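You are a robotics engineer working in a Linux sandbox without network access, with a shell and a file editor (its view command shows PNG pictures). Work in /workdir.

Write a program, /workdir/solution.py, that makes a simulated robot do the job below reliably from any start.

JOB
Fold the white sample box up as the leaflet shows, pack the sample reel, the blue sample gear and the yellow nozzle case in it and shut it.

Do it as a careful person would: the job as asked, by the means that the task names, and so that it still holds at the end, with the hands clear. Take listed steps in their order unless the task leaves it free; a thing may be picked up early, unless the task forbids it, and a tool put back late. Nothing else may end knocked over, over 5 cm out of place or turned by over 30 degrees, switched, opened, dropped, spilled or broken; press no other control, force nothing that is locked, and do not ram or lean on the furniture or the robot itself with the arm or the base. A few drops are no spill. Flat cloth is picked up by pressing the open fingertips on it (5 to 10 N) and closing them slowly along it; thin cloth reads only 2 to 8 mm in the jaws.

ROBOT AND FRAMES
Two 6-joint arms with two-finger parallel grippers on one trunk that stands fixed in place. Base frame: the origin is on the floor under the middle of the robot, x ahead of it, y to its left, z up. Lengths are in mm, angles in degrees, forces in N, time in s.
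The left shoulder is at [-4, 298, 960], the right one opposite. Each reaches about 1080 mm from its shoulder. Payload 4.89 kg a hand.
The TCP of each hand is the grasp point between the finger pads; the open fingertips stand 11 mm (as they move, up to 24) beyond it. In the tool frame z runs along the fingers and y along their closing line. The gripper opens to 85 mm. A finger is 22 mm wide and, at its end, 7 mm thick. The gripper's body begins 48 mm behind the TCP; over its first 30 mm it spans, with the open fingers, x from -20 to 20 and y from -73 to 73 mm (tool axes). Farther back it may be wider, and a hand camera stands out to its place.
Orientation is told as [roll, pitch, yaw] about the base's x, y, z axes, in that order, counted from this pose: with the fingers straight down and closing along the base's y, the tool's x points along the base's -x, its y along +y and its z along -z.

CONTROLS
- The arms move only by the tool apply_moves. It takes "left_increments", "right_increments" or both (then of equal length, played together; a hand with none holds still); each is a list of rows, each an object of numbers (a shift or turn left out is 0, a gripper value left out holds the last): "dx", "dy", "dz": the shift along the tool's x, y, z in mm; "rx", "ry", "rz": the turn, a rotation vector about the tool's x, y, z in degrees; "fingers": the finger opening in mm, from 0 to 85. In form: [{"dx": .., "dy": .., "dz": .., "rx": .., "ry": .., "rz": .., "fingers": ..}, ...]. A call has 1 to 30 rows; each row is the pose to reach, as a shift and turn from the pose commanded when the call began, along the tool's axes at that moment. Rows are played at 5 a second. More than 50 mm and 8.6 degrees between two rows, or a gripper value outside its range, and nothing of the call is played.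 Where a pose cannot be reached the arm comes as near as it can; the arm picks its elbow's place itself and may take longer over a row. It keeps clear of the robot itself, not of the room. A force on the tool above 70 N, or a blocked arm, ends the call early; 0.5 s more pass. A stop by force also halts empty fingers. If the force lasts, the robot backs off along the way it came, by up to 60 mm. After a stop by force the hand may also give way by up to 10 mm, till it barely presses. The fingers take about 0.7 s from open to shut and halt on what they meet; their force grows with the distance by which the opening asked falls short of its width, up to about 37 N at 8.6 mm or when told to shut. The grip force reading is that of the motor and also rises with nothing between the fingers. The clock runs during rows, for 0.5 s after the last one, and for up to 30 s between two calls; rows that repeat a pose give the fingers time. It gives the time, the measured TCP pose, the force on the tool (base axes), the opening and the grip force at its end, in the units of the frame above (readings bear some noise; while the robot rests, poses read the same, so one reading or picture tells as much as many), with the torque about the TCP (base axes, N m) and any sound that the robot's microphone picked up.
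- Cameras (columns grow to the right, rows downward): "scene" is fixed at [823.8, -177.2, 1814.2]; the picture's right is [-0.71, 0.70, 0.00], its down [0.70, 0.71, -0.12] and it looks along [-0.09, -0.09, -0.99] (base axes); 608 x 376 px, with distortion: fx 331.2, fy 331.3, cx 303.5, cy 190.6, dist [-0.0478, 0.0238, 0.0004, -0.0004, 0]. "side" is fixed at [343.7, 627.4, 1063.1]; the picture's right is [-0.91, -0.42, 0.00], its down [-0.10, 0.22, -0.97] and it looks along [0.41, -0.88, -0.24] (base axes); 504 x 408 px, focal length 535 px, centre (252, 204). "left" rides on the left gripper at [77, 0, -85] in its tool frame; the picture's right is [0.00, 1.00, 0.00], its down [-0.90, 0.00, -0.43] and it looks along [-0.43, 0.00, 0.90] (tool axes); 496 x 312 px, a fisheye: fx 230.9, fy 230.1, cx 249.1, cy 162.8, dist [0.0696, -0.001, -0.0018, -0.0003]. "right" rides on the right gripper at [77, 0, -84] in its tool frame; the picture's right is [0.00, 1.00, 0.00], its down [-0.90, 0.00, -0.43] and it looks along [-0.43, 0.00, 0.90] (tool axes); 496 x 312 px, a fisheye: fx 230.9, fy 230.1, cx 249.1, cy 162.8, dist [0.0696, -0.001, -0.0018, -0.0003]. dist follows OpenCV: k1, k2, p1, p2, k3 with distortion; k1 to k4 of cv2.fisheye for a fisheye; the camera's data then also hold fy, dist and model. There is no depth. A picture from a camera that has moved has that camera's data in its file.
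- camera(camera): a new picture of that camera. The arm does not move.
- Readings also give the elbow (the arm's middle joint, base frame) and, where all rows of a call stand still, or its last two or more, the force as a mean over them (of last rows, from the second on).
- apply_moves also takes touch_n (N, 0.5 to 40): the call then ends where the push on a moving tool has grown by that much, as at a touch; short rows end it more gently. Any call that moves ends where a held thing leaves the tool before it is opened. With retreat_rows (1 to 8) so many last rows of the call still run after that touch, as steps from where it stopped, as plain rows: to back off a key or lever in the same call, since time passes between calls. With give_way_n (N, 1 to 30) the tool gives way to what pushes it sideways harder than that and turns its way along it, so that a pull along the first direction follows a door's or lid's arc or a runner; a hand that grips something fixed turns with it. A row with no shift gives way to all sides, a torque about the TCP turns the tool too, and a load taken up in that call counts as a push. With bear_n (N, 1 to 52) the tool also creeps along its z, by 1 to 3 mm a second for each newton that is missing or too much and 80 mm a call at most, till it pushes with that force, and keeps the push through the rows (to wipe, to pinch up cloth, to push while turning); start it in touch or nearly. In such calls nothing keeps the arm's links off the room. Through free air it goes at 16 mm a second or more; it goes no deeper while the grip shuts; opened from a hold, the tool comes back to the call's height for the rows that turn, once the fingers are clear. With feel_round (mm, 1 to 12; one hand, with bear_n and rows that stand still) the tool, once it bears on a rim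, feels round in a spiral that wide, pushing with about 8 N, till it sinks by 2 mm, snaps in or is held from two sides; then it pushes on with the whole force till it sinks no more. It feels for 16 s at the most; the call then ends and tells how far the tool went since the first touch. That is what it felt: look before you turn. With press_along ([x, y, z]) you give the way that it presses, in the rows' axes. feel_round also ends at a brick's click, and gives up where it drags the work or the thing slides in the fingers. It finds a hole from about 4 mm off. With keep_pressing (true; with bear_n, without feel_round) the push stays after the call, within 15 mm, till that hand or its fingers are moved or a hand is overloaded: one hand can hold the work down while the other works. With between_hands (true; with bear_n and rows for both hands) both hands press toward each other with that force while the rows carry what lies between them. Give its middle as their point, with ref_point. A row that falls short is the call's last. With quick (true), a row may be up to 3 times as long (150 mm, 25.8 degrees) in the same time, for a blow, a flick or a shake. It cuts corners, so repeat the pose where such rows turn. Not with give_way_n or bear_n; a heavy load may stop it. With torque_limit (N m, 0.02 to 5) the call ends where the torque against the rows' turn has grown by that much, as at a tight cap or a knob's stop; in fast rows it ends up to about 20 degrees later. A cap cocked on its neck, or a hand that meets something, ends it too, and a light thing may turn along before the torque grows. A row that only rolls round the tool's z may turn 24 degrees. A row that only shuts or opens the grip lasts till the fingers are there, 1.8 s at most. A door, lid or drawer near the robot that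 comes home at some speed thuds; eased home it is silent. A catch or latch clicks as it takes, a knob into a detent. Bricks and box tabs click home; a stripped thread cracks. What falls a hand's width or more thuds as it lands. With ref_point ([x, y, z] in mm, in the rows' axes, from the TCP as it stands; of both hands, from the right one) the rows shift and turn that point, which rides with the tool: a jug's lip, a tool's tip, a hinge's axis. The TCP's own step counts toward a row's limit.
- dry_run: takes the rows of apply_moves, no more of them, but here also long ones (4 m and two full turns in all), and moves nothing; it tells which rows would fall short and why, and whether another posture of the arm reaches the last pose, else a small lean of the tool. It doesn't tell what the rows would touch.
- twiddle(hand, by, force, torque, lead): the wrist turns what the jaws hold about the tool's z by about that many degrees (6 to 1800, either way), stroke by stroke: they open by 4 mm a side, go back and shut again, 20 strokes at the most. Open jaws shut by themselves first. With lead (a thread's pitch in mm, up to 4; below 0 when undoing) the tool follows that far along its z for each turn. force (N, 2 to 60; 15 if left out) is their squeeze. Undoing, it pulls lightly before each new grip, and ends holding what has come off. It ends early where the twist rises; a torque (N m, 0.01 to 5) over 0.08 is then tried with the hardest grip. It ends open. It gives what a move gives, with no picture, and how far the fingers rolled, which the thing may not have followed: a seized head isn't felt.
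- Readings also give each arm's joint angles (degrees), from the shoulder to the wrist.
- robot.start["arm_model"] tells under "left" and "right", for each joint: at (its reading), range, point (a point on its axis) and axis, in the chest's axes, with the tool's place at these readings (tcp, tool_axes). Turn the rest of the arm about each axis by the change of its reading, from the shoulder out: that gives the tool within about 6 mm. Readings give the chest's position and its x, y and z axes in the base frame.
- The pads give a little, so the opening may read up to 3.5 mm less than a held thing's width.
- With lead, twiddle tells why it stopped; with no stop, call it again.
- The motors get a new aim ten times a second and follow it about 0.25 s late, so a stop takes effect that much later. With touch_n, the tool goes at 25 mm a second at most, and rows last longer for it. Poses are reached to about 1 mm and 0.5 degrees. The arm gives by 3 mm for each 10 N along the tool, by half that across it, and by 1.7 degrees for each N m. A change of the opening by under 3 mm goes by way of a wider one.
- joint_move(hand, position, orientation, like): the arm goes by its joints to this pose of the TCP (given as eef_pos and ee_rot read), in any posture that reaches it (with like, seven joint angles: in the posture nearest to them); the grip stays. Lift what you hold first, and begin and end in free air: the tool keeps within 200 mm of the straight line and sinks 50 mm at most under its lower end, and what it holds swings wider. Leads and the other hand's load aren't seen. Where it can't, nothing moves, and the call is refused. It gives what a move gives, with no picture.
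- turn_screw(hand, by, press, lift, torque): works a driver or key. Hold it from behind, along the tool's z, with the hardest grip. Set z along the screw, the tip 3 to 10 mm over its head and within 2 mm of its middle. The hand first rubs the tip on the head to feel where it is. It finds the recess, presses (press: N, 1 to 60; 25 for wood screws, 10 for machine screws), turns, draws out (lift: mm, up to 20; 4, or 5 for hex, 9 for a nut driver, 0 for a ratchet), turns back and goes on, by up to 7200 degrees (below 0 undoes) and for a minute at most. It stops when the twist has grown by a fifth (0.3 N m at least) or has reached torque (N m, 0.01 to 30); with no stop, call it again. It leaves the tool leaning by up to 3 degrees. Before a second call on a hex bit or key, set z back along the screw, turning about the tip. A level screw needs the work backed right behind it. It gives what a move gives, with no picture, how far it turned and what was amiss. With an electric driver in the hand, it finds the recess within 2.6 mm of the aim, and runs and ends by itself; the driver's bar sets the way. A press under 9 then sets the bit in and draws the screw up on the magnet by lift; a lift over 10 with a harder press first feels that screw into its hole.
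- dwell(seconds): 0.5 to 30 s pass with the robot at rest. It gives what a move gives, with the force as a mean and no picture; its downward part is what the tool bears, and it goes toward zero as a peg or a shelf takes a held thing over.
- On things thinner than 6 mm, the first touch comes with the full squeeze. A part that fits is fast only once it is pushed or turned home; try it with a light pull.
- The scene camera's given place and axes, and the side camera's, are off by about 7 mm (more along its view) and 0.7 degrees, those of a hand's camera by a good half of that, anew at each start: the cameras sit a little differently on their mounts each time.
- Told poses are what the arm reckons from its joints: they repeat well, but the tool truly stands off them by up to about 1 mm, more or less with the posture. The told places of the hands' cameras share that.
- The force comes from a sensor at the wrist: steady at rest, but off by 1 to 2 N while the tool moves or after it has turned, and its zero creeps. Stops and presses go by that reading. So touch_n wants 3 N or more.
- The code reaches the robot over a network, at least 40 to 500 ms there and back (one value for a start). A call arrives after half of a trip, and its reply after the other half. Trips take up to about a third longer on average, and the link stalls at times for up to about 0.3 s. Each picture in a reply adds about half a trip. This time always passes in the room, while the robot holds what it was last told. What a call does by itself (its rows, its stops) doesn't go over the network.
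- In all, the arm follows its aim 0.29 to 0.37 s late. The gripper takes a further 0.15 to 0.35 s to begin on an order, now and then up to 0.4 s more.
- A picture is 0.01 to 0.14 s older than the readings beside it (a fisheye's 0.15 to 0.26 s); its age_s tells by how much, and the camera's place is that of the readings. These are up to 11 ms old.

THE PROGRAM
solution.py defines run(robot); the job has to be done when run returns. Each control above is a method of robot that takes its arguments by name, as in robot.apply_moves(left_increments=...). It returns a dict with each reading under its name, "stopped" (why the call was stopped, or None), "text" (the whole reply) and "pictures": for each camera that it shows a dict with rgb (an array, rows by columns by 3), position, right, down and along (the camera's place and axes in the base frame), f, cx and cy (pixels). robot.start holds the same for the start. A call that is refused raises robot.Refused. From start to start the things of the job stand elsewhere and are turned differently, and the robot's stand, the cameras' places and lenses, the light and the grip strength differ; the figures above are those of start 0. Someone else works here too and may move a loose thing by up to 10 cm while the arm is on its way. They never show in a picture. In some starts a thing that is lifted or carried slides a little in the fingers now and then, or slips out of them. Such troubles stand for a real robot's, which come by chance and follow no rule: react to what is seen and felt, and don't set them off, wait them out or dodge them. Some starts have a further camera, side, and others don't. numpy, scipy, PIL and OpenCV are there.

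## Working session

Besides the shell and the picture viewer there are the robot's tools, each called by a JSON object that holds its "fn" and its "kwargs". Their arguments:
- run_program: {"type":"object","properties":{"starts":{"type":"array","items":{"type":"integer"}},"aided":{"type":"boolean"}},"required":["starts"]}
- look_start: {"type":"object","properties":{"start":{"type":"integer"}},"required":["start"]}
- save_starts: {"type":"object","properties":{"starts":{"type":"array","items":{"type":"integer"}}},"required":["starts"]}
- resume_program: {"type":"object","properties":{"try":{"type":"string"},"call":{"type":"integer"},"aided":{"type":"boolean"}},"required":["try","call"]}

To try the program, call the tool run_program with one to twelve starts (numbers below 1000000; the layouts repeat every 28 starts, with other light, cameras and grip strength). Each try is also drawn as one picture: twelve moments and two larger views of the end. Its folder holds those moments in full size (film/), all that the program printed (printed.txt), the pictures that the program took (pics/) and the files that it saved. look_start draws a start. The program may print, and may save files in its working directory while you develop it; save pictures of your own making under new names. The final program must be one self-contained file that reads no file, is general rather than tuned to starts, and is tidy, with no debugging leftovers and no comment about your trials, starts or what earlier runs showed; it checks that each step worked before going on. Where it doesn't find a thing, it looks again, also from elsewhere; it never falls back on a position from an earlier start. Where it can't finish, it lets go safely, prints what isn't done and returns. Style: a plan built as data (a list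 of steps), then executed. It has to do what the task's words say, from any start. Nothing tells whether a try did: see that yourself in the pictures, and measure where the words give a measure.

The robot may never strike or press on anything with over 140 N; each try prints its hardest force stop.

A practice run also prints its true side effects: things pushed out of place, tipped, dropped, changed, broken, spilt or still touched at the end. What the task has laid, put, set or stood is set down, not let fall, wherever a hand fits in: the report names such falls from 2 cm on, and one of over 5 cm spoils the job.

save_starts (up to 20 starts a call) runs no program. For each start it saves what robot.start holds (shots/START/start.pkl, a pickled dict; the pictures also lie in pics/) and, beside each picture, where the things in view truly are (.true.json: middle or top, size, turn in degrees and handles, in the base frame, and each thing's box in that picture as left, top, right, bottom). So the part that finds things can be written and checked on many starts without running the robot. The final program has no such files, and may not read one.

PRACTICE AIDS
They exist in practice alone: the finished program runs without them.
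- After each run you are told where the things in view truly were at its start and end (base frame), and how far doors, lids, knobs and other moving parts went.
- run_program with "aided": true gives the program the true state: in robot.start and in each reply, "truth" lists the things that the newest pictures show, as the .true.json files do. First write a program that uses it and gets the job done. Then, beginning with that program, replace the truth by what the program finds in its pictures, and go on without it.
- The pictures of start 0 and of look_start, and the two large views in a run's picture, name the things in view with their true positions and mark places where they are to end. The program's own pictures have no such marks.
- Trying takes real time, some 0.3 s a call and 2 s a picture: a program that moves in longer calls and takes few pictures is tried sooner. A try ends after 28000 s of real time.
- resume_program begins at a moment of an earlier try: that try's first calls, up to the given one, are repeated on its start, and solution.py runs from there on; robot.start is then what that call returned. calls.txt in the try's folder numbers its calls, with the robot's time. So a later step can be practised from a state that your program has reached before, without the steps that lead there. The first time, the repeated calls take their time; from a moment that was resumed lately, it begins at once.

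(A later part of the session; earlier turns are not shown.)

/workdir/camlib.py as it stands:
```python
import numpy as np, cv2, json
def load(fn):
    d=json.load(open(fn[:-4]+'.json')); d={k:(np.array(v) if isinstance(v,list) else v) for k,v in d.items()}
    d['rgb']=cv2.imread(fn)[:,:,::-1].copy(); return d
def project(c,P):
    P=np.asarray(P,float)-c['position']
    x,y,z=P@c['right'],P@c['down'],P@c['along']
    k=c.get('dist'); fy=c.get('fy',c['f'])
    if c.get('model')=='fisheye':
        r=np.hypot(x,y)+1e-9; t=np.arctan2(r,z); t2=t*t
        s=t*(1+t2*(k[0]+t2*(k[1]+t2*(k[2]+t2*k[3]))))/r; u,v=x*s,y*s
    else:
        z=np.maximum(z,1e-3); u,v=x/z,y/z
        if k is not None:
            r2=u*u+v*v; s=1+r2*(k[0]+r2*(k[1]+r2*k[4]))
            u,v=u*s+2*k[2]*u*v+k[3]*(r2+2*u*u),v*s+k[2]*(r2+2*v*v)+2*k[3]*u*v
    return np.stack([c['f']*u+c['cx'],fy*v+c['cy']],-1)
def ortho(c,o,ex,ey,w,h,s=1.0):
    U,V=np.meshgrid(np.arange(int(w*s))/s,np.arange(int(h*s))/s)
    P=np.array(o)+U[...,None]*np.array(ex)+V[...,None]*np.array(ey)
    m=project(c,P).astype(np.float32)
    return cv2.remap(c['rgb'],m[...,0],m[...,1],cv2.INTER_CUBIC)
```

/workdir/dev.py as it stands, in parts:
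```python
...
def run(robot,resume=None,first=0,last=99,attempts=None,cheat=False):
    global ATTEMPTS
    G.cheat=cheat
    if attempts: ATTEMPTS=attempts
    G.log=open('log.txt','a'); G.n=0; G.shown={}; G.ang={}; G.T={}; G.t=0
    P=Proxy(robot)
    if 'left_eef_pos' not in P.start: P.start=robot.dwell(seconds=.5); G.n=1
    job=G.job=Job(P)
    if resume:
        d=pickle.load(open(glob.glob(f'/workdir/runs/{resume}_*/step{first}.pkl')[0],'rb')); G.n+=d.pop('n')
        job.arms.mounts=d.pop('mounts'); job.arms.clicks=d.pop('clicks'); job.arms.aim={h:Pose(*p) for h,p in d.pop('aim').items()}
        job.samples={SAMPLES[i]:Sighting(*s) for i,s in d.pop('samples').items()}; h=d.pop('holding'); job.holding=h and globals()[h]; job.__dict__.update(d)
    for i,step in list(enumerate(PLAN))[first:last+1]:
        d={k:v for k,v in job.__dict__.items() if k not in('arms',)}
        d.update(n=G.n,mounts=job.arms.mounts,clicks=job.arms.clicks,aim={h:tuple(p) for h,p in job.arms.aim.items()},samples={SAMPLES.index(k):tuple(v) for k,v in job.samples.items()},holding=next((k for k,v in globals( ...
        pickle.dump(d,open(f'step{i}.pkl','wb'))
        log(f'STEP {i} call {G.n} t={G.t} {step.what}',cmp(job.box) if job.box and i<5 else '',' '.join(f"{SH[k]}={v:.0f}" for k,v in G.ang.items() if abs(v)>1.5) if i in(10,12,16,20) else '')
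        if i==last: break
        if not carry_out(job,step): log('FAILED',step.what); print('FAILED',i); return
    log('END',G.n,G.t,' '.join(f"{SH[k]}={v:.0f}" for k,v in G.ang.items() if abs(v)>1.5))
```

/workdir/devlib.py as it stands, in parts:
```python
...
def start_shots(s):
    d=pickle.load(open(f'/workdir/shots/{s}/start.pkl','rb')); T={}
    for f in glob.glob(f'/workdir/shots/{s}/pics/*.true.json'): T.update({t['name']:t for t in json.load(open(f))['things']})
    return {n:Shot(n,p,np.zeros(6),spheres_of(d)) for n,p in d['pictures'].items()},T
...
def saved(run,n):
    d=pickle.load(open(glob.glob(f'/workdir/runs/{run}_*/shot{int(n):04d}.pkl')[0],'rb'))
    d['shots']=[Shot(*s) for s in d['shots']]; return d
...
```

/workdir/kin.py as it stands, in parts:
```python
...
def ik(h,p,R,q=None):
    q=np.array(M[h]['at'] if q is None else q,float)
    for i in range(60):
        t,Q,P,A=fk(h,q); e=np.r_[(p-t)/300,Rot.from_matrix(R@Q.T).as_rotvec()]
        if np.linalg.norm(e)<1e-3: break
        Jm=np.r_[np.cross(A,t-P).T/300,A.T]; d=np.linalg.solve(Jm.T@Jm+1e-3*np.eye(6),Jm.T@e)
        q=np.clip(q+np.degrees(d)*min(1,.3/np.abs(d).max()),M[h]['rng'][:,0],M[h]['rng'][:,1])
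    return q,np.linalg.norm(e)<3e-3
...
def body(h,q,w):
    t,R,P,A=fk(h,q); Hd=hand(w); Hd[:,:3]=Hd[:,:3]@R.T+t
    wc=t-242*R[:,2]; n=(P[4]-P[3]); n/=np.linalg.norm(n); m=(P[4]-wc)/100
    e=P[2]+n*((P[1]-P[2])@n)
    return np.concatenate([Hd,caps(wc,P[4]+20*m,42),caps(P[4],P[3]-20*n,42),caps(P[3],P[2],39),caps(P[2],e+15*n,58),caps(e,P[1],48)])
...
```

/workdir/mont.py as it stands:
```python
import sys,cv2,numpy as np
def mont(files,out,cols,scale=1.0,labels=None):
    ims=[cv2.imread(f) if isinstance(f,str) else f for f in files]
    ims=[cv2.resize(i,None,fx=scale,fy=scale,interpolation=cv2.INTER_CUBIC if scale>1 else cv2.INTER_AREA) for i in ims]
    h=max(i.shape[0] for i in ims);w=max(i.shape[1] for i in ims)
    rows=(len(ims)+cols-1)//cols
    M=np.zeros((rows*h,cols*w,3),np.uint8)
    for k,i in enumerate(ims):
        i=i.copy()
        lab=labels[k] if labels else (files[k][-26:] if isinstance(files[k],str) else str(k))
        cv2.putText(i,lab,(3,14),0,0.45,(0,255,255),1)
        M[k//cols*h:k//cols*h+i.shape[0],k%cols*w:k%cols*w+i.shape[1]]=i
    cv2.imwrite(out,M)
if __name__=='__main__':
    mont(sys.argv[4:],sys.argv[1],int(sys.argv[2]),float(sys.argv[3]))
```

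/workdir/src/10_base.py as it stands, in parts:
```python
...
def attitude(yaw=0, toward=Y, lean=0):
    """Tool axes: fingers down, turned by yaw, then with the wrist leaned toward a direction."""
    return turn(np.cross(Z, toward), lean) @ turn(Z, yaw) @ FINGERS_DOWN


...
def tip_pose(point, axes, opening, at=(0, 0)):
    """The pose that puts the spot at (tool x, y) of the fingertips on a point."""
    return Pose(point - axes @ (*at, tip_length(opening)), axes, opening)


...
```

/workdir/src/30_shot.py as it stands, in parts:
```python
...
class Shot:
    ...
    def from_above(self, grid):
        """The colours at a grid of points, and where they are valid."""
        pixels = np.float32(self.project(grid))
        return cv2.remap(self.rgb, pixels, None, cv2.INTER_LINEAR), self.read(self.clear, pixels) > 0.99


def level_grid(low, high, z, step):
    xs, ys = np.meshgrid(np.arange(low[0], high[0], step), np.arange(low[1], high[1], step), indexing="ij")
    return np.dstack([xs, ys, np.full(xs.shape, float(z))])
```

{"fn": "run_program", "kwargs": {"starts": [1,8,27], "aided": true}}

```text
start 1: the program ran to its end; ended at 65 s after 37 calls; force stops 0; side effects: none; picture: runs/031_start1/film.png
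truly, at the start (base frame, mm): white sample box middle [617.0, -129.0, 741.0], turned -1.0 degrees; sample reel middle [731.0, -285.0, 749.0], turned 51.0 degrees; white sample box inside top [617.0, -128.0, 742.0], turned -1.0 degrees; blue sample gear middle [712.0, -389.0, 748.0], turned 128.0 degrees; yellow nozzle case middle [574.0, -248.0, 750.0], turned -42.0 degrees; white sample box left lid wing middle [522.0, 64.0, 741.0], turned to 0.0 degrees (shut 90.0, open 0.0); white sample box left back ear middle [511.0, -32.0, 741.0], turned to 0.0 degrees (shut 90.0, open 0.0); white sample box lid middle [620.0, 59.0, 741.0], turned to -0.0 degrees (shut 90.0, open 0.0); white sample box back wall middle [618.0, -33.0, 741.0], turned to -0.0 degrees (shut 90.0, open 0.0); white sample box lid flap middle [621.0, 148.0, 741.0], turned to -0.0 degrees (shut 90.0, open 0.0); white sample box left side middle [510.0, -128.0, 741.0], turned to -0.0 degrees (shut 90.0, open 0.0); white sample box right lid wing middle [718.0, 62.0, 741.0], turned to 0.0 degrees (shut 90.0, open 0.0); white sample box inner wall middle [615.0, -283.0, 741.0], turned to 0.0 degrees (shut 90.0, open 0.0); white sample box left front ear middle [508.0, -224.0, 741.0], turned to 0.0 degrees (shut 90.0, open 0.0); white sample box right back ear middle [726.0, -35.0, 741.0], turned to 0.0 degrees (shut 90.0, open 0.0); white sample box wall top middle [615.0, -254.0, 741.0], turned to 0.0 degrees (shut 90.0, open 0.0)
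truly, at the end (base frame, mm): white sample box middle [618.0, -130.0, 741.0], turned -1.0 degrees; sample reel middle [585.0, -450.0, 749.0], turned 50.0 degrees; white sample box inside top [618.0, -129.0, 742.0], turned -1.0 degrees; blue sample gear middle [712.0, -389.0, 748.0], turned 128.0 degrees; yellow nozzle case middle [660.0, -442.0, 748.0], turned -44.0 degrees; white sample box front wall middle [617.0, -226.0, 741.0], turned to -0.0 degrees (shut 90.0, open 0.0); white sample box wall top middle [616.0, -255.0, 741.0], turned to 0.1 degrees (shut 90.0, open 0.0); white sample box inner wall middle [616.0, -283.0, 741.0], turned to -0.0 degrees (shut 90.0, open 0.0); white sample box left front ear middle [509.0, -225.0, 741.0], turned to 0.0 degrees (shut 90.0, open 0.0); white sample box left side middle [510.0, -128.0, 741.0], turned to 0.0 degrees (shut 90.0, open 0.0); white sample box right front ear middle [724.0, -228.0, 741.0], turned to 0.0 degrees (shut 90.0, open 0.0); white sample box right side middle [725.0, -131.0, 741.0], turned to 0.0 degrees (shut 90.0, open 0.0); white sample box back wall middle [619.0, -34.0, 741.0], turned to -0.0 degrees (shut 90.0, open 0.0); white sample box left back ear middle [512.0, -33.0, 741.0], turned to 0.0 degrees (shut 90.0, open 0.0); white sample box right back ear middle [726.0, -36.0, 741.0], turned to 0.0 degrees (shut 90.0, open 0.0); white sample box lid middle [620.0, 59.0, 741.0], turned to 0.0 degrees (shut 90.0, open 0.0)
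truly, parts that move: white sample box left lid wing turns from 90 (shut) to 0 (open) degrees: 0 at the start, 0 to 0 on the way, 0 at the end; white sample box left back ear turns from 90 (shut) to 0 (open) degrees: 0 at the start, 0 to 0 on the way, 0 at the end; white sample box lid turns from 90 (shut) to 0 (open) degrees: -0 at the start, -0 to -0 on the way, 0 at the end; white sample box back wall turns from 90 (shut) to 0 (open) degrees: -0 at the start, -0 to -0 on the way, -0 at the end; white sample box lid flap turns from 90 (shut) to 0 (open) degrees: -0 at the start, -0 to -0 on the way, -0 at the end; white sample box left side turns from 90 (shut) to 0 (open) degrees: -0 at the start, -0 to -0 on the way, 0 at the end; white sample box right lid wing turns from 90 (shut) to 0 (open) degrees: 0 at the start, 0 to 0 on the way, -0 at the end; white sample box inner wall turns from 90 (shut) to 0 (open) degrees: 0 at the start, 0 to 0 on the way, -0 at the end
Could not take the samples out of the blank's way: stopped in row 12 (right hand): the arm was blocked (forearm on something outside); the commanded pose is now the measured one
FAILED 1

start 8: the program ran to its end; ended at 129 s after 58 calls; force stops 0; side effects: none; picture: runs/031_start8/film.png
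truly, at the start (base frame, mm): white sample box middle [622.0, 62.0, 741.0], turned -163.0 degrees; sample reel middle [577.0, -367.0, 749.0], turned -25.0 degrees; white sample box inside top [622.0, 61.0, 742.0], turned -163.0 degrees; blue sample gear middle [733.0, -313.0, 748.0], turned -6.0 degrees; yellow nozzle case middle [805.0, -290.0, 748.0], turned -121.0 degrees; white sample box right front ear middle [491.0, 124.0, 741.0], turned to -0.0 degrees (shut 90.0, open 0.0); white sample box right side middle [519.0, 31.0, 741.0], turned to -0.0 degrees (shut 90.0, open 0.0); white sample box front wall middle [594.0, 154.0, 741.0], turned to -0.0 degrees (shut 90.0, open 0.0); white sample box wall top middle [586.0, 182.0, 741.0], turned to -0.0 degrees (shut 90.0, open 0.0); white sample box inner wall middle [578.0, 209.0, 741.0], turned to -0.0 degrees (shut 90.0, open 0.0); white sample box right back ear middle [546.0, -60.0, 741.0], turned to 0.0 degrees (shut 90.0, open 0.0); white sample box back wall middle [649.0, -30.0, 741.0], turned to -0.0 degrees (shut 90.0, open 0.0); white sample box left front ear middle [697.0, 185.0, 741.0], turned to -0.0 degrees (shut 90.0, open 0.0); white sample box left side middle [725.0, 93.0, 741.0], turned to -0.0 degrees (shut 90.0, open 0.0); white sample box left back ear middle [752.0, 1.0, 741.0], turned to 0.0 degrees (shut 90.0, open 0.0); white sample box lid middle [676.0, -119.0, 741.0], turned to 0.0 degrees (shut 90.0, open 0.0)
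truly, at the end (base frame, mm): white sample box middle [526.0, 184.0, 741.0], turned -148.0 degrees; sample reel middle [577.0, -367.0, 749.0], turned -25.0 degrees; white sample box inside top [527.0, 183.0, 742.0], turned -148.0 degrees; blue sample gear middle [733.0, -313.0, 748.0], turned -6.0 degrees; yellow nozzle case middle [805.0, -290.0, 748.0], turned -121.0 degrees; white sample box left front ear middle [566.0, 322.0, 741.0], turned to 0.1 degrees (shut 90.0, open 0.0); white sample box right lid wing middle [544.0, -31.0, 741.0], turned to 0.3 degrees (shut 90.0, open 0.0); white sample box lid flap middle [672.0, -52.0, 741.0], turned to 0.0 degrees (shut 90.0, open 0.0); white sample box inner wall middle [445.0, 314.0, 741.0], turned to 0.0 degrees (shut 90.0, open 0.0); white sample box wall top middle [460.0, 290.0, 741.0], turned to 0.0 degrees (shut 90.0, open 0.0); white sample box front wall middle [475.0, 265.0, 741.0], turned to 0.0 degrees (shut 90.0, open 0.0); white sample box lid middle [626.0, 23.0, 741.0], turned to 0.0 degrees (shut 90.0, open 0.0); white sample box left side middle [618.0, 240.0, 741.0], turned to 0.6 degrees (shut 90.0, open 0.0); white sample box right back ear middle [485.0, 46.0, 741.0], turned to 0.5 degrees (shut 90.0, open 0.0); white sample box back wall middle [577.0, 102.0, 741.0], turned to -0.0 degrees (shut 90.0, open 0.0); white sample box left lid wing middle [711.0, 72.0, 741.0], turned to 0.4 degrees (shut 90.0, open 0.0)
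truly, parts that move: white sample box right front ear turns from 90 (shut) to 0 (open) degrees: -0 at the start, -0.3 to 0.4 on the way, -0.3 at the end; white sample box right side turns from 90 (shut) to 0 (open) degrees: -0 at the start, -0 to 0.5 on the way, 0.5 at the end; white sample box front wall turns from 90 (shut) to 0 (open) degrees: -0 at the start, -0 to 0.2 on the way, 0 at the end; white sample box wall top turns from 90 (shut) to 0 (open) degrees: -0 at the start, -0.1 to -0 on the way, 0 at the end; white sample box inner wall turns from 90 (shut) to 0 (open) degrees: -0 at the start, -0.1 to -0 on the way, 0 at the end; white sample box right back ear turns from 90 (shut) to 0 (open) degrees: 0 at the start, 0 to 0.5 on the way, 0.5 at the end; white sample box back wall turns from 90 (shut) to 0 (open) degrees: -0 at the start, -0 to -0 on the way, -0 at the end; white sample box left front ear turns from 90 (shut) to 0 (open) degrees: -0 at the start, -0 to 0.5 on the way, 0.1 at the end
Could not slide the blank to the work place: the box does not follow the fingers
FAILED 2

start 27: the program crashed; ended at 750 s after 339 calls; force stops 0; side effects: kit reel is still touched; picture: runs/031_start27/film.png
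truly, at the start (base frame, mm): white sample box middle [725.0, -83.0, 741.0], turned 4.0 degrees; sample reel middle [993.0, -263.0, 749.0], turned 63.0 degrees; white sample box inside top [725.0, -82.0, 742.0], turned 4.0 degrees; blue sample gear middle [847.0, -302.0, 748.0], turned 148.0 degrees; yellow nozzle case middle [621.0, -404.0, 748.0], turned 83.0 degrees; white sample box left lid wing middle [613.0, 101.0, 741.0], turned to 0.0 degrees (shut 90.0, open 0.0); white sample box lid middle [711.0, 105.0, 741.0], turned to 0.0 degrees (shut 90.0, open 0.0); white sample box left back ear middle [611.0, 4.0, 741.0], turned to 0.0 degrees (shut 90.0, open 0.0); white sample box back wall middle [718.0, 13.0, 741.0], turned to -0.0 degrees (shut 90.0, open 0.0); white sample box lid flap middle [704.0, 193.0, 741.0], turned to 0.0 degrees (shut 90.0, open 0.0); white sample box right lid wing middle [808.0, 116.0, 741.0], turned to 0.0 degrees (shut 90.0, open 0.0); white sample box left side middle [618.0, -91.0, 741.0], turned to -0.0 degrees (shut 90.0, open 0.0); white sample box right back ear middle [825.0, 20.0, 741.0], turned to 0.0 degrees (shut 90.0, open 0.0); white sample box right side middle [832.0, -75.0, 741.0], turned to -0.0 degrees (shut 90.0, open 0.0); white sample box left front ear middle [626.0, -187.0, 741.0], turned to -0.0 degrees (shut 90.0, open 0.0); white sample box front wall middle [732.0, -179.0, 741.0], turned to -0.0 degrees (shut 90.0, open 0.0)
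truly, at the end (base frame, mm): white sample box middle [653.0, 23.0, 741.0], turned -7.0 degrees; sample reel middle [625.0, -104.0, 780.0], turned -34.0 degrees; white sample box inside top [653.0, 24.0, 742.0], turned -7.0 degrees; blue sample gear middle [847.0, -302.0, 748.0], turned 148.0 degrees; yellow nozzle case middle [621.0, -404.0, 748.0], turned 83.0 degrees; white sample box wall top middle [645.0, -44.0, 794.0], turned to 93.4 degrees (shut 90.0, open 0.0); white sample box front wall middle [644.0, -46.0, 768.0], turned to 89.5 degrees (shut 90.0, open 0.0); white sample box inner wall middle [645.0, -41.0, 768.0], turned to 85.8 degrees (shut 90.0, open 0.0); white sample box left front ear middle [593.0, -38.0, 767.0], turned to 89.6 degrees (shut 90.0, open 0.0); white sample box right front ear middle [696.0, -50.0, 767.0], turned to 89.6 degrees (shut 90.0, open 0.0); white sample box left side middle [572.0, 33.0, 768.0], turned to 89.7 degrees (shut 90.0, open 0.0); white sample box right side middle [733.0, 13.0, 768.0], turned to 89.7 degrees (shut 90.0, open 0.0); white sample box left back ear middle [609.0, 97.0, 767.0], turned to 87.9 degrees (shut 90.0, open 0.0); white sample box right back ear middle [714.0, 83.0, 767.0], turned to 89.8 degrees (shut 90.0, open 0.0); white sample box back wall middle [664.0, 112.0, 758.0], turned to 39.2 degrees (shut 90.0, open 0.0); white sample box lid flap middle [678.0, 228.0, 882.0], turned to 60.0 degrees (shut 90.0, open 0.0)
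truly, parts that move: white sample box left lid wing turns from 90 (shut) to 0 (open) degrees: 0 at the start, 0 to 153 on the way, 91.1 at the end; white sample box lid turns from 90 (shut) to 0 (open) degrees: 0 at the start, -0.2 to 12.9 on the way, 1.3 at the end; white sample box left back ear turns from 90 (shut) to 0 (open) degrees: 0 at the start, -24.4 to 167.5 on the way, 87.9 at the end; white sample box back wall turns from 90 (shut) to 0 (open) degrees: -0 at the start, -8.2 to 39.2 on the way, 39.2 at the end; white sample box lid flap turns from 90 (shut) to 0 (open) degrees: 0 at the start, 0 to 104.2 on the way, 60 at the end; white sample box right lid wing turns from 90 (shut) to 0 (open) degrees: 0 at the start, 0 to 154.4 on the way, 92.1 at the end; white sample box left side turns from 90 (shut) to 0 (open) degrees: -0 at the start, -0 to 147.8 on the way, 89.7 at the end; white sample box right back ear turns from 90 (shut) to 0 (open) degrees: 0 at the start, -25.9 to 172 on the way, 89.8 at the end
Traceback (most recent call last):
  File "solution.py", line 4, in run
    def run(robot): dev.run(robot,attempts=1,cheat=True)
                    ~~~~~~~^^^^^^^^^^^^^^^^^^^^^^^^^^^^^
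  File "/workdir/dev.py", line 90, in run
    if not carry_out(job,step): log('FAILED',step.what); print('FAILED',i); return
           ~~~~~~~~~^^^^^^^^^^
  File "/workdir/src/90_plan.py", line 47, in carry_out
    step.action(job, *step.arguments)
    ~~~~~~~~~~~^^^^^^^^^^^^^^^^^^^^^^
  File "/workdir/src/80_pack.py", line 18, in pack
    job.travel(RIGHT, job.pose((x, y, HEIGHT + 10), attitude(yaw)), HEIGHT + 10, step=25, carrying=True)
    ~~~~~~~~~~^^^^^^^^^^^^^^^^^^^^^^^^^^^^^^^^^^^^^^^^^^^^^^^^^^^^^^^^^^^^^^^^^^^^^^^^^^^^^^^^^^^^^^^^^^
  File "/workdir/src/60_job.py", line 46, in travel
    self.rise(hand, height, **options)
    ~~~~~~~~~^^^^^^^^^^^^^^^^^^^^^^^^^
  File "/workdir/src/60_job.py", line 41, in rise
    self.arms.shift(hand, (height - self.tip(hand)[2]) * Z, step=25, **options)
    ~~~~~~~~~~~~~~~^^^^^^^^^^^^^^^^^^^^^^^^^^^^^^^^^^^^^^^^^^^^^^^^^^^^^^^^^^^^
TypeError: dev.Arms.shift() got multiple values for keyword argument 'step'
```

```bash
cd /workdir; sed -i 's|runs/$1_\*/|runs/${1/:/_start}*/ \| head -1|; s|d=$(ls -d /workdir/runs/${1/:/_start}\*/ . head -1)|d=$(ls -d /workdir/runs/${1/:/_start}* \| sort -V \| head -1)|' lg; sed -i "s|glob.glob(f'/workdir/runs/{run}_\*/shot{int(n):04d}.pkl')\[0\]|rundir(run)+f'/shot{int(n):04d}.pkl'|" devlib.py; echo "def rundir(run): return min(glob.glob('/workdir/runs/'+run.replace(':','_start')+'*'),key=len)" >> devlib.py; sed -i "s/if ':' in n: r,n=n.split(':')/if '@' in n: r,n=n.split('@')/" sv; sed -i "s|glob.glob(f'/workdir/runs/{resume}_\*/step{first}.pkl')\[0\]|'/workdir/runs/'+resume.replace(':','_start')+f'/step{first}.pkl'|" dev.py;  ./lg 031:1 | tail -22; ./lg 031:8 | grep -v 'slide_box:7[18]'
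```

```text
STEP 0 call 0 t=0 find the blank  
 [1] wait<shoot | box[617,-129,741,-1,0] reel[731,-285,749,0,0] gear[712,-389,748,0,0] case[574,-248,750,-42,0]
STEP 1 call 4 t=1.1 take the samples out of the blank's way err x+0.4 y-1.0 z-3.8 yaw+0.2  
 [14] pick_up:63<clear_the_way:58 R[116.1,-153.9,-0.6]F[0.2,0.0,0.0]w80.9 |
 [15] grip<pick_up:66 R[116.5,-153.6,2.0]F[-1.1,-0.3,6.3]w53.9 |
 [16] rise<pick_up:68 R[116.3,-153.9,24.0]F[0.0,-0.3,-1.3]w53.9 | reel[731,-286,771,0,0]
 [17] travel<park:86 R[-27.8,-320.1,30.6]F[0.3,-0.1,-0.8]w53.9 | reel[585,-450,778,0,0]
 [18] set_down:74<park:88 R[-28.2,-319.8,1.9]F[-0.6,-0.1,1.1]w53.9 | reel[585,-450,749,0,0] stopped in row 12 (right hand): TOUCH; the co
 [19] grip<set_down:76 R[-28.2,-319.8,1.9]F[-0.5,-0.4,0.3]w63.5 |
 [29] pick_up:63<clear_the_way:58 R[-40.1,-118.8,2.4]F[0.2,0.1,0.4]w58.9 |
 [30] grip<pick_up:66 R[-39.9,-118.9,4.9]F[-0.7,-0.7,8.3]w31.9 |
 [31] rise<pick_up:68 R[-40.6,-119.5,26.7]F[0.6,-0.7,-0.2]w31.9 | case[574,-249,772,-42,0]
 [32] travel<park:86 R[48.2,-311.3,30.0]F[0.1,0.4,-0.3]w31.9 | case[660,-442,775,-42,0] the right forearm leant on something, up to 26 N stopped in row 12 (right hand): the arm was blocked (forearm on something outside);
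 [33] grip<back_off:37 R[48.3,-311.3,30.0]F[0.2,-0.1,-0.3]w41.9 | case[660,-442,748,-44,0] the right forearm leant on something, up to 14 N
 [34] back_off:38 R[48.2,-310.9,79.1]F[0.6,0.1,-0.3]w41.9 | the right forearm leant on something, up to 33 N
 [35] travel<hover L[-19.8,610.1,159.8]F[0.0,0.3,-0.6]w0.0 | the right forearm leant on something, up to 20 N
 [36] rise<travel R[47.0,-310.9,97.7]F[-0.3,0.3,-1.1]w41.9 | the right forearm leant on something, up to 33 N
 [37] travel<hover R[-10.6,-70.5,160.6]F[-0.1,-0.1,-1.1]w0.0 | the right forearm leant on something, up to 20 N
FAILED take the samples out of the blank's way
STEP 0 call 0 t=0 find the blank  
 [1] wait<shoot | box[622,62,741,-163,0] reel[577,-367,749,0,0] gear[733,-313,748,0,0] case[805,-290,748,-121,0]
STEP 1 call 4 t=1.1 take the samples out of the blank's way err x-3.9 y-3.5 z+0.4 yaw+0.1  
STEP 2 call 9 t=13.4 slide the blank to the work place err x-4.0 y-3.4 z+0.4 yaw+0.1  
 LOOK 13 right 730/730 err x-0.4 y-5.2 z+0.4 yaw+0.3 
 [16] press<slide_box:76 R[65.3,-90.6,-22.9]F[1.5,-0.1,9.6]w85.2 | box[554,158,741,-161,0]
 [17] press<slide_box:76 R[47.0,-85.4,-28.2]F[-1.1,-2.1,12.1]w86.8 | box[569,159,741,-161,0]
 LOOK 23 failed
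 LOOK 26 right 724/729 err x-1.0 y-4.7 z+1.7 yaw+0.1 
 [29] press<slide_box:76 R[42.8,14.3,-18.2]F[-1.2,-1.4,11.2]w84.4 | box[529,179,741,-157,0]
 [30] press<slide_box:76 R[25.3,20.3,-19.1]F[-3.3,-2.8,12.6]w84.8 | box[541,180,741,-157,0]
 LOOK 36 failed
 [39] press<slide_box:76 R[26.4,40.7,-20.2]F[-1.1,-3.4,11.7]w85.2 | box[520,183,741,-153,0]
 [40] press<slide_box:76 R[9.6,49.0,-20.5]F[-4.6,-4.0,11.7]w85.6 | box[533,182,741,-153,0]
 LOOK 46 failed
 [49] press<slide_box:76 R[16.8,49.7,-20.2]F[-4.8,-3.8,12.5]w85.2 | box[519,183,741,-148,0]
 [50] press<slide_box:76 R[7.7,53.8,-20.0]F[-3.5,-2.6,12.2]w85.2 | box[526,184,741,-148,0]
 LOOK 56 failed
FAILED slide the blank to the work place
```

View /workdir/runs/031_start1/film.png

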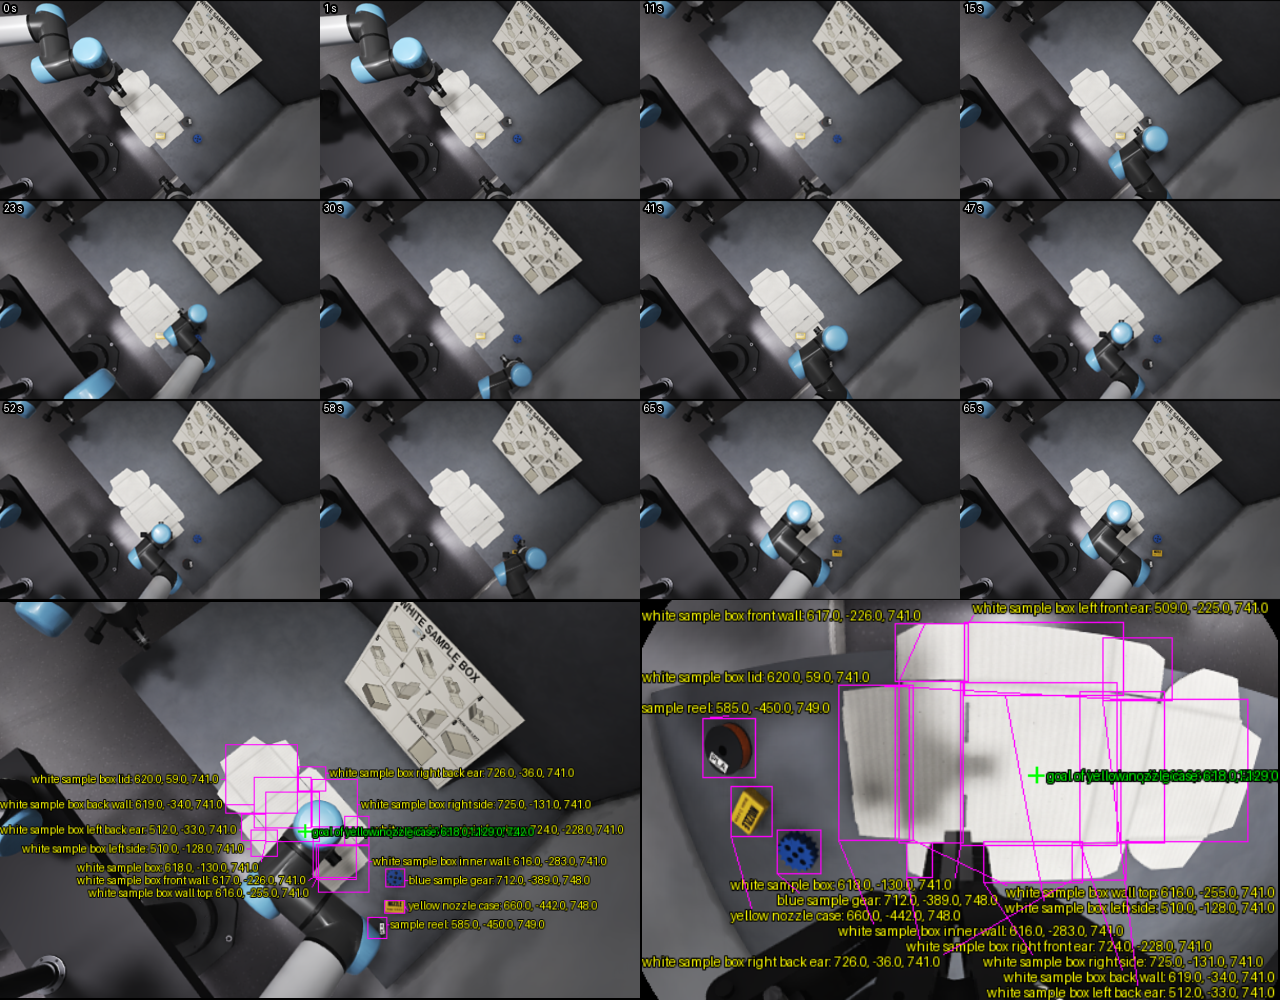

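```bash
cd /workdir; cat kin.py; cat > t6.py <<'E'
from devlib import *
ims=[]
for s in range(28):
    S,T=start_shots(s)
    g=level_grid((380,-900),(1250,-150),740,3.2); c,v=S['scene'].from_above(g); im=np.uint8(((c/255)**.7*300).clip(0,255)[...,::-1]).copy()
    for y in range(-900,-150,100): cv2.line(im,(int((y+900)/3.2),0),(int((y+900)/3.2),12 if y!=-600 else 30),(0,0,255))
    cv2.line(im,(int(300/3.2),240),(int(300/3.2),272),(0,0,255))
    ims.append(im)
mont(ims,'v/a.png',7,1)
E
python t6.py
```

```text
import numpy as np, pickle
from scipy.spatial.transform import Rotation as Rot
from scipy.spatial import cKDTree
AM=pickle.load(open('/workdir/shots/0/start.pkl','rb'))['arm_model']
J=[0,1,3,4,5,6]; CH=np.array([0,0,960.])
def rod(a,t):
    K=np.array([[0,-a[2],a[1]],[a[2],0,-a[0]],[-a[1],a[0],0]]); return np.eye(3)+np.sin(t)*K+(1-np.cos(t))*K@K
M={h:dict(at=np.array(m['at'])[J],P=np.array(m['point'])[J],A=np.array(m['axis'])[J],tcp=np.array(m['tcp']),R=np.array(m['tool_axes']).T,rng=np.array(m['range'])[J]) for h,m in AM.items()}
def fk(h,q):
    m=M[h]; R=np.eye(3); t=CH.copy(); P=[];A=[]
    for i in range(6):
        P.append(R@m['P'][i]+t); A.append(R@m['A'][i])
        Q=rod(m['A'][i]/np.linalg.norm(m['A'][i]),np.radians(q[i]-m['at'][i])); t=t+R@(m['P'][i]-Q@m['P'][i]); R=R@Q
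    return R@m['tcp']+t,R@m['R'],np.array(P),np.array(A)
def ik(h,p,R,q=None):
    q=np.array(M[h]['at'] if q is None else q,float)
    for i in range(60):
        t,Q,P,A=fk(h,q); e=np.r_[(p-t)/300,Rot.from_matrix(R@Q.T).as_rotvec()]
        if np.linalg.norm(e)<1e-3: break
        Jm=np.r_[np.cross(A,t-P).T/300,A.T]; d=np.linalg.solve(Jm.T@Jm+1e-3*np.eye(6),Jm.T@e)
        q=np.clip(q+np.degrees(d)*min(1,.3/np.abs(d).max()),M[h]['rng'][:,0],M[h]['rng'][:,1])
    return q,np.linalg.norm(e)<3e-3
def caps(a,b,r):
    a,b=np.array(a,float),np.array(b,float); n=int(np.linalg.norm(b-a)/(r*.6))+2
    return np.c_[np.linspace(a,b,n),np.full(n,r)]
def hand(w):
    tip=np.sqrt(57.5**2-(w/2-5.7)**2)-33; S=[]; k=w/85; d=(55.5+7*k,-64-23.6*k)
    for s in(-1,1):
        for x in(-1,0,1):
            S+=[caps((7.5*x,s*(w/2+3.7),tip-3.7),(7.5*x,s*(w/2+3.7),tip-36),3.8),caps((7*x,s*(w/2+7),tip-38),(7*x,s*(w/2+25.5),tip-51),7),
                caps((13*x,s*(w/2+7.5),tip-44.5),(13*x,s*13.2,-77.5),7),caps((6*x,s*(w/2+25.5),tip-51),(6*x,s*d[0],d[1]),7),caps((6*x,s*30,-83.5),(6*x,s*d[0],d[1]),8)]
        S+=[caps((-17,s*28,-82),(17,s*28,-82),15)]
    S+=[caps((-17,0,-80),(17,0,-80),15),caps((0,0,-115),(0,0,-140),39),caps((0,0,-150),(0,0,-265),41),caps((-42,0,-85),(-42,0,-108),17),caps((38,0,-118),(75,0,-98),6)]
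    for x in (-7,7): S+=[caps((82+x*.9,-14,-96+x*.43),(82+x*.9,14,-96+x*.43),15)]
    return np.concatenate(S)
def body(h,q,w):
    t,R,P,A=fk(h,q); Hd=hand(w); Hd[:,:3]=Hd[:,:3]@R.T+t
    wc=t-242*R[:,2]; n=(P[4]-P[3]); n/=np.linalg.norm(n); m=(P[4]-wc)/100
    e=P[2]+n*((P[1]-P[2])@n)
    return np.concatenate([Hd,caps(wc,P[4]+20*m,42),caps(P[4],P[3]-20*n,42),caps(P[3],P[2],39),caps(P[2],e+15*n,58),caps(e,P[1],48)])
def clear(a,b):
    D=np.linalg.norm(a[:,None,:3]-b[None,:,:3],axis=2)-a[:,None,3]-b[None,:,3]; i,j=np.unravel_index(D.argmin(),D.shape)
    return D[i,j],(a[i,:3]+b[j,:3])/2
```

View /workdir/v/a.png

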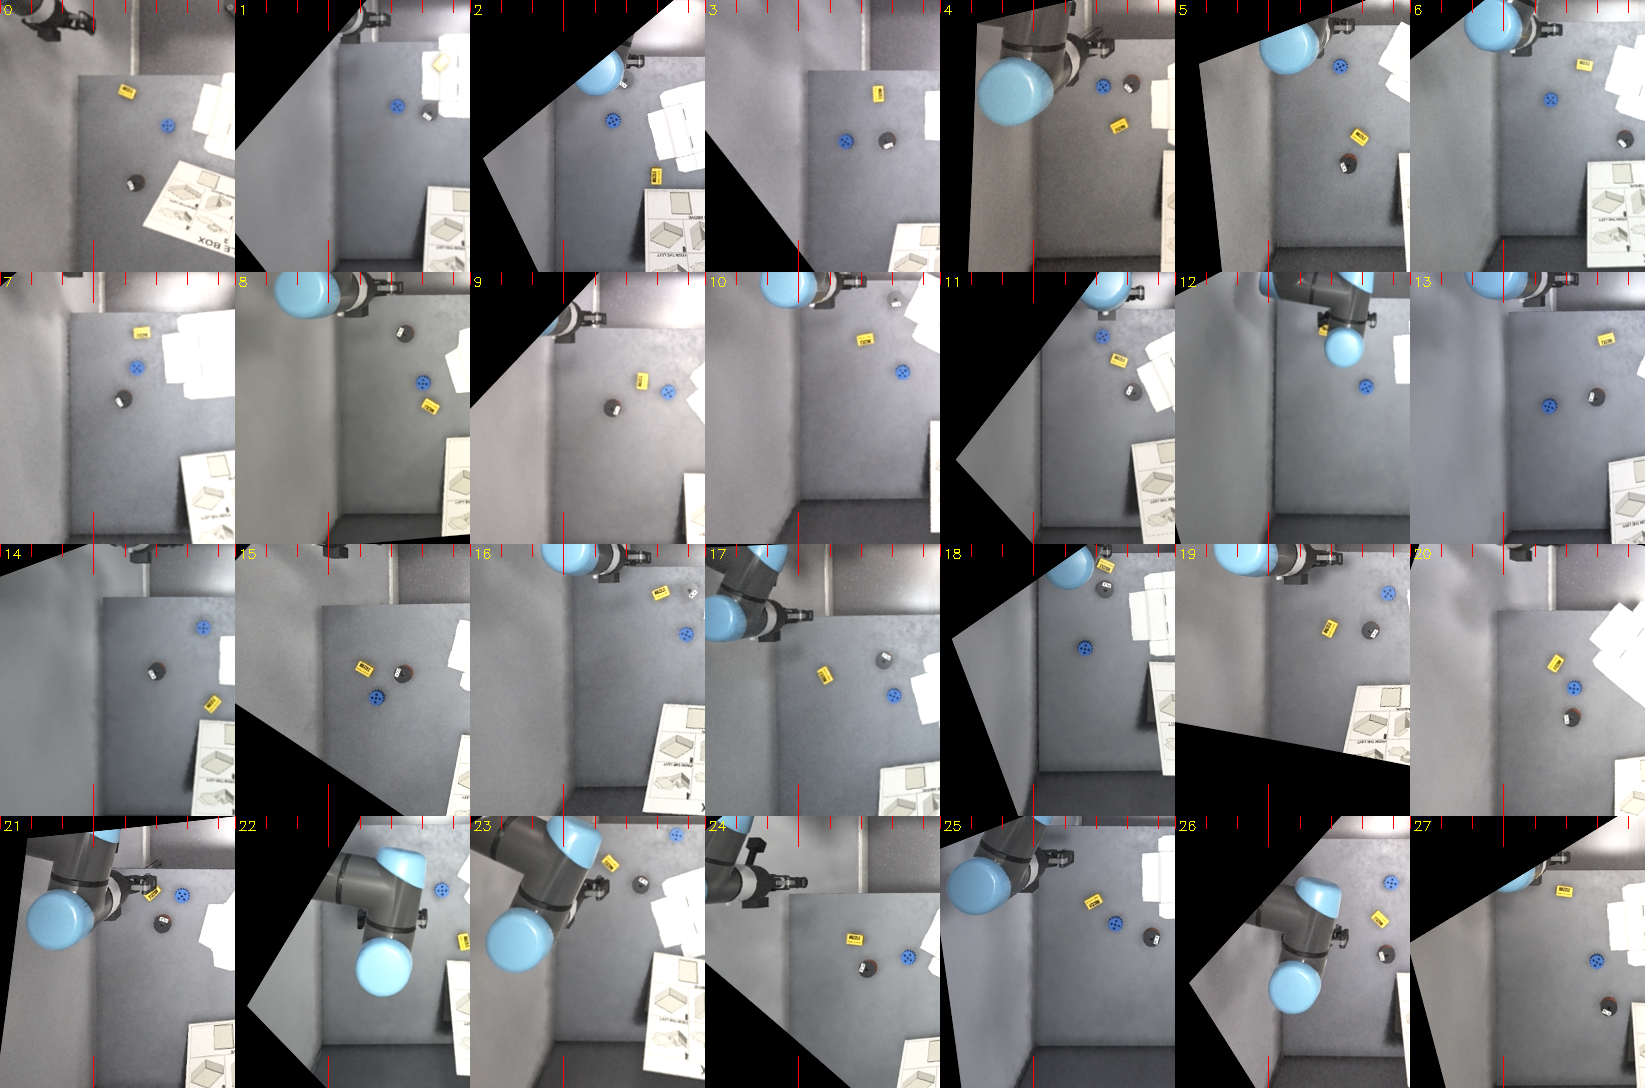

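```bash
cd /workdir; python - <<'E'
from devlib import *
import kin
def miny(x,y,z,l,toward=Y,yaw=0):
    p=tip_pose(vec(x,y,740+z),attitude(yaw,toward,l),50); q,ok=kin.ik('right',p.position,p.axes); B=kin.body('right',q,50); i=np.argmin(B[:,1]-B[:,3])
    return round(B[i,1]-B[i,3]),B[i].round().astype(int).tolist(),ok
print(miny(660,-442,30,0),miny(585,-450,30,0))
for x in (440,550,700,850,950):
  for y in (-400,-450,-520):
    print(x,y,[ (miny(x,y,5,l)[0],miny(x,y,110,l)[0], int(miny(x,y,5,l)[2])) for l in (0,10,20,30)])
for s in range(0):
    pass
W=[]
for s in range(28):
    d=pickle.load(open(f'/workdir/shots/{s}/start.pkl','rb')); B=kin.body('right',np.array(d['right_joint angles'])[kin.J],85); W.append(round((B[:,1]-B[:,3]).min()))
print(W)
E
W=170 ./lg 031:27 | grep -v 'feel_edge\|hold<\|<hold' | awk '/^STEP 4/{p=1} p' | grep 'STEP\|LOOK\|fold_panel:4[48]\|fold_panel:51' | head -70
```

```text
(-600, [525, -558, 1033, 42], np.True_) (-601, [444, -559, 1033, 42], np.True_)
440 -400 [(-552, -552, 1), (-523, -523, 1), (-492, -492, 1), (-463, -469, 1)]
440 -450 [(-583, -583, 1), (-555, -555, 1), (-526, -526, 1), (-498, -498, 1)]
440 -520 [(-626, -626, 1), (-598, -598, 1), (-571, -571, 1), (-547, -547, 1)]
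550 -400 [(-562, -562, 1), (-528, -528, 1), (-494, -494, 1), (-463, -466, 1)]
550 -450 [(-598, -598, 1), (-565, -565, 1), (-532, -532, 1), (-500, -500, 1)]
550 -520 [(-647, -647, 1), (-615, -615, 1), (-583, -583, 1), (-553, -553, 1)]
700 -400 [(-569, -569, 1), (-532, -532, 1), (-495, -495, 1), (-463, -465, 1)]
700 -450 [(-609, -609, 1), (-572, -572, 1), (-536, -536, 1), (-502, -502, 1)]
700 -520 [(-664, -664, 1), (-628, -628, 1), (-593, -593, 1), (-559, -559, 1)]
850 -400 [(-573, -573, 1), (-534, -534, 1), (-496, -496, 1), (-463, -464, 1)]
850 -450 [(-615, -615, 1), (-577, -577, 1), (-539, -539, 1), (-503, -503, 1)]
850 -520 [(-674, -674, 1), (-635, -635, 1), (-598, -598, 1), (-563, -563, 1)]
950 -400 [(-575, -575, 1), (-535, -535, 1), (-496, -496, 1), (-463, -463, 1)]
950 -450 [(-618, -618, 1), (-579, -579, 1), (-540, -540, 1), (-504, -504, 1)]
950 -520 [(-678, -678, 1), (-639, -639, 1), (-601, -601, 1), (-565, -565, 1)]
[-683, -581, -580, -537, -514, -536, -599, -647, -530, -623, -539, -526, -517, -532, -523, -540, -514, -666, -553, -514, -555, -550, -553, -610, -627, -589, -592, -581]
STEP 4 call 84 t=152.1 fold up the near side err x+0.8 y+0.3 z+2.6 yaw+0.2  
 LOOK 89 left 649/649 err x+1.0 y-0.8 z+2.6 yaw+0.4 
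 LOOK 95 left 591/591 err x+0.9 y-0.7 z+2.6 yaw+0.0 
 [97] fold_panel:44 L[-151.2,20.5,-2.4]F[-0.3,0.3,-0.5]w0.0 |
 [102] fold_panel:48 L[-115.1,20.1,42.8]F[-8.4,1.1,10.2]w0.0 | LS=62 box[657,63,741,-1,0]
 [105] fold_panel:51 L[-149.6,20.2,45.4]F[-0.3,0.5,-0.7]w0.0 | LS=88 LF=-10 LB=-10
 LOOK 109 left 594/598 err x+0.4 y-1.0 z+2.6 yaw+0.1 LS=88(88)
STEP 5 call 109 t=212.3 fold up the far side  
 [111] fold_panel:44 L[150.8,19.9,-2.2]F[-0.3,0.4,1.1]w0.0 |
 [115] fold_panel:48 L[115.2,20.1,38.0]F[2.6,0.5,0.0]w0.0 | RS=65
 [118] fold_panel:51 L[150.7,19.9,45.0]F[-0.1,0.1,-0.6]w0.0 | RS=88 RF=-11 RB=-11
 LOOK 122 left 837/846 err x+0.9 y-1.0 z+2.6 yaw+0.4 RS=110(88)
STEP 6 call 122 t=247.4 fold in the far back ear  
 LOOK 129 failed
 LOOK 132 left 621/670 err x+0.8 y-0.3 z+2.6 yaw-0.1 RB=87(90)
STEP 7 call 132 t=267.4 fold in the near back ear  
 LOOK 139 left 621/685 err x+1.0 y-0.1 z+2.6 yaw-0.3 LB=69(88)
STEP 8 call 139 t=283.9 fold in the far front ear  
 LOOK 147 right 520/574 err x-0.9 y+0.9 z+2.6 yaw+0.4 
 LOOK 153 right 481/568 err x-3.2 y+0.9 z+2.6 yaw+1.6 
 LOOK 160 right 574/619 err x+1.1 y+1.4 z+2.6 yaw-0.0 RF=78(84)
STEP 9 call 160 t=326.8 fold in the near front ear  
 LOOK 167 right 521/597 err x-2.8 y+0.8 z+2.6 yaw+1.3 LF=68(85)
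STEP 10 call 167 t=342.3 lift the inner wall  LS=80 RS=80 LF=85 LB=88 RB=90 RF=84
 [169] fold_panel:44 R[0.2,-197.0,-1.3]F[-1.6,-0.5,1.4]w0.0 | stopped in row 5 (right hand): TOUCH; the com
 [173] fold_panel:48 R[0.0,-161.1,36.5]F[-0.4,-2.8,1.3]w0.0 | WT=11 IW=53 box[645,26,741,0,0]
 [176] fold_panel:51 R[0.1,-195.7,46.0]F[0.0,-0.1,0.1]w0.0 | FW=1 WT=1 IW=43
 LOOK 180 right 536/588 err x+0.4 y+2.2 z+2.6 yaw+0.0 IW=44(43)
STEP 11 call 180 t=369.3 raise the front wall  
 LOOK 196 right 610/711 err x-1.0 y+2.3 z+2.6 yaw+1.2 FW=41(45) IW=52(44)
STEP 12 call 196 t=405.6 lock the front wall  LS=86 RS=86 LF=85 LB=88 RB=90 FW=45 IW=44 RF=84
 LOOK 239 right 899/957 err x-0.2 y+0.8 z+2.6 yaw-0.3 FW=88(90)
STEP 13 call 239 t=507.3 crease the flap  
 LOOK 244 left 522/571 err x+0.3 y-1.8 z+2.6 yaw+0.2 
 LOOK 250 left 498/550 err x+1.1 y-1.5 z+2.6 yaw+0.3 
 [252] fold_panel:44 L[0.0,318.4,-2.0]F[0.6,-0.2,0.1]w0.0 |
 [256] fold_panel:48 L[0.4,285.0,33.0]F[1.3,1.5,-0.6]w0.0 | FL=67
 [259] fold_panel:51 L[0.4,317.0,46.0]F[0.0,0.0,0.0]w0.0 | FL=60
 LOOK 263 left 493/532 err x-2.4 y+0.3 z+2.6 yaw-0.4 FL=64(60)
STEP 14 call 263 t=564.8 crease the near wing  
 [265] fold_panel:44 L[-139.3,211.5,-2.0]F[-0.5,-0.3,-0.1]w0.0 |
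 [269] fold_panel:48 L[-110.6,213.0,37.1]F[-10.8,2.4,14.0]w0.0 | LW=59
 [272] fold_panel:51 L[-139.7,211.7,45.8]F[0.1,0.3,-0.7]w0.0 | LW=91
 LOOK 276 left 465/525 err x-1.5 y-0.2 z+2.6 yaw+0.3 LW=101(91)
STEP 15 call 276 t=599.9 crease the far wing  
 [278] fold_panel:44 L[139.6,212.0,-2.1]F[1.0,0.6,0.6]w0.0 | stopped in row 5 (left hand): TOUCH; the comm
 [282] fold_panel:48 L[112.3,212.0,35.6]F[7.2,-1.1,7.1]w0.0 | RW=59
 [285] fold_panel:51 L[140.6,212.1,45.3]F[0.3,0.7,-0.6]w0.0 | RW=92
 LOOK 289 left 448/520 err x+2.3 y-2.1 z+2.6 yaw+0.3 RW=97(92)
STEP 16 call 289 t=634.9 raise the back wall  LS=90 RS=90 LF=90 LB=87 RB=90 FW=90 BW=-4 LID=3 LW=91 RW=92 FL=60 WT=95 IW=84 RF=90
 LOOK 296 right 962/1016 err x-0.3 y-2.7 z+2.6 yaw-0.1 
 LOOK 313 right 685/756 err x-10.6 y-1.8 z+2.6 yaw-0.1 BW=48(39)
STEP 17 call 313 t=698.9 pack the reel  
 LOOK 316 right 714/796 err x-9.9 y-1.9 z+2.6 yaw+0.1 
```

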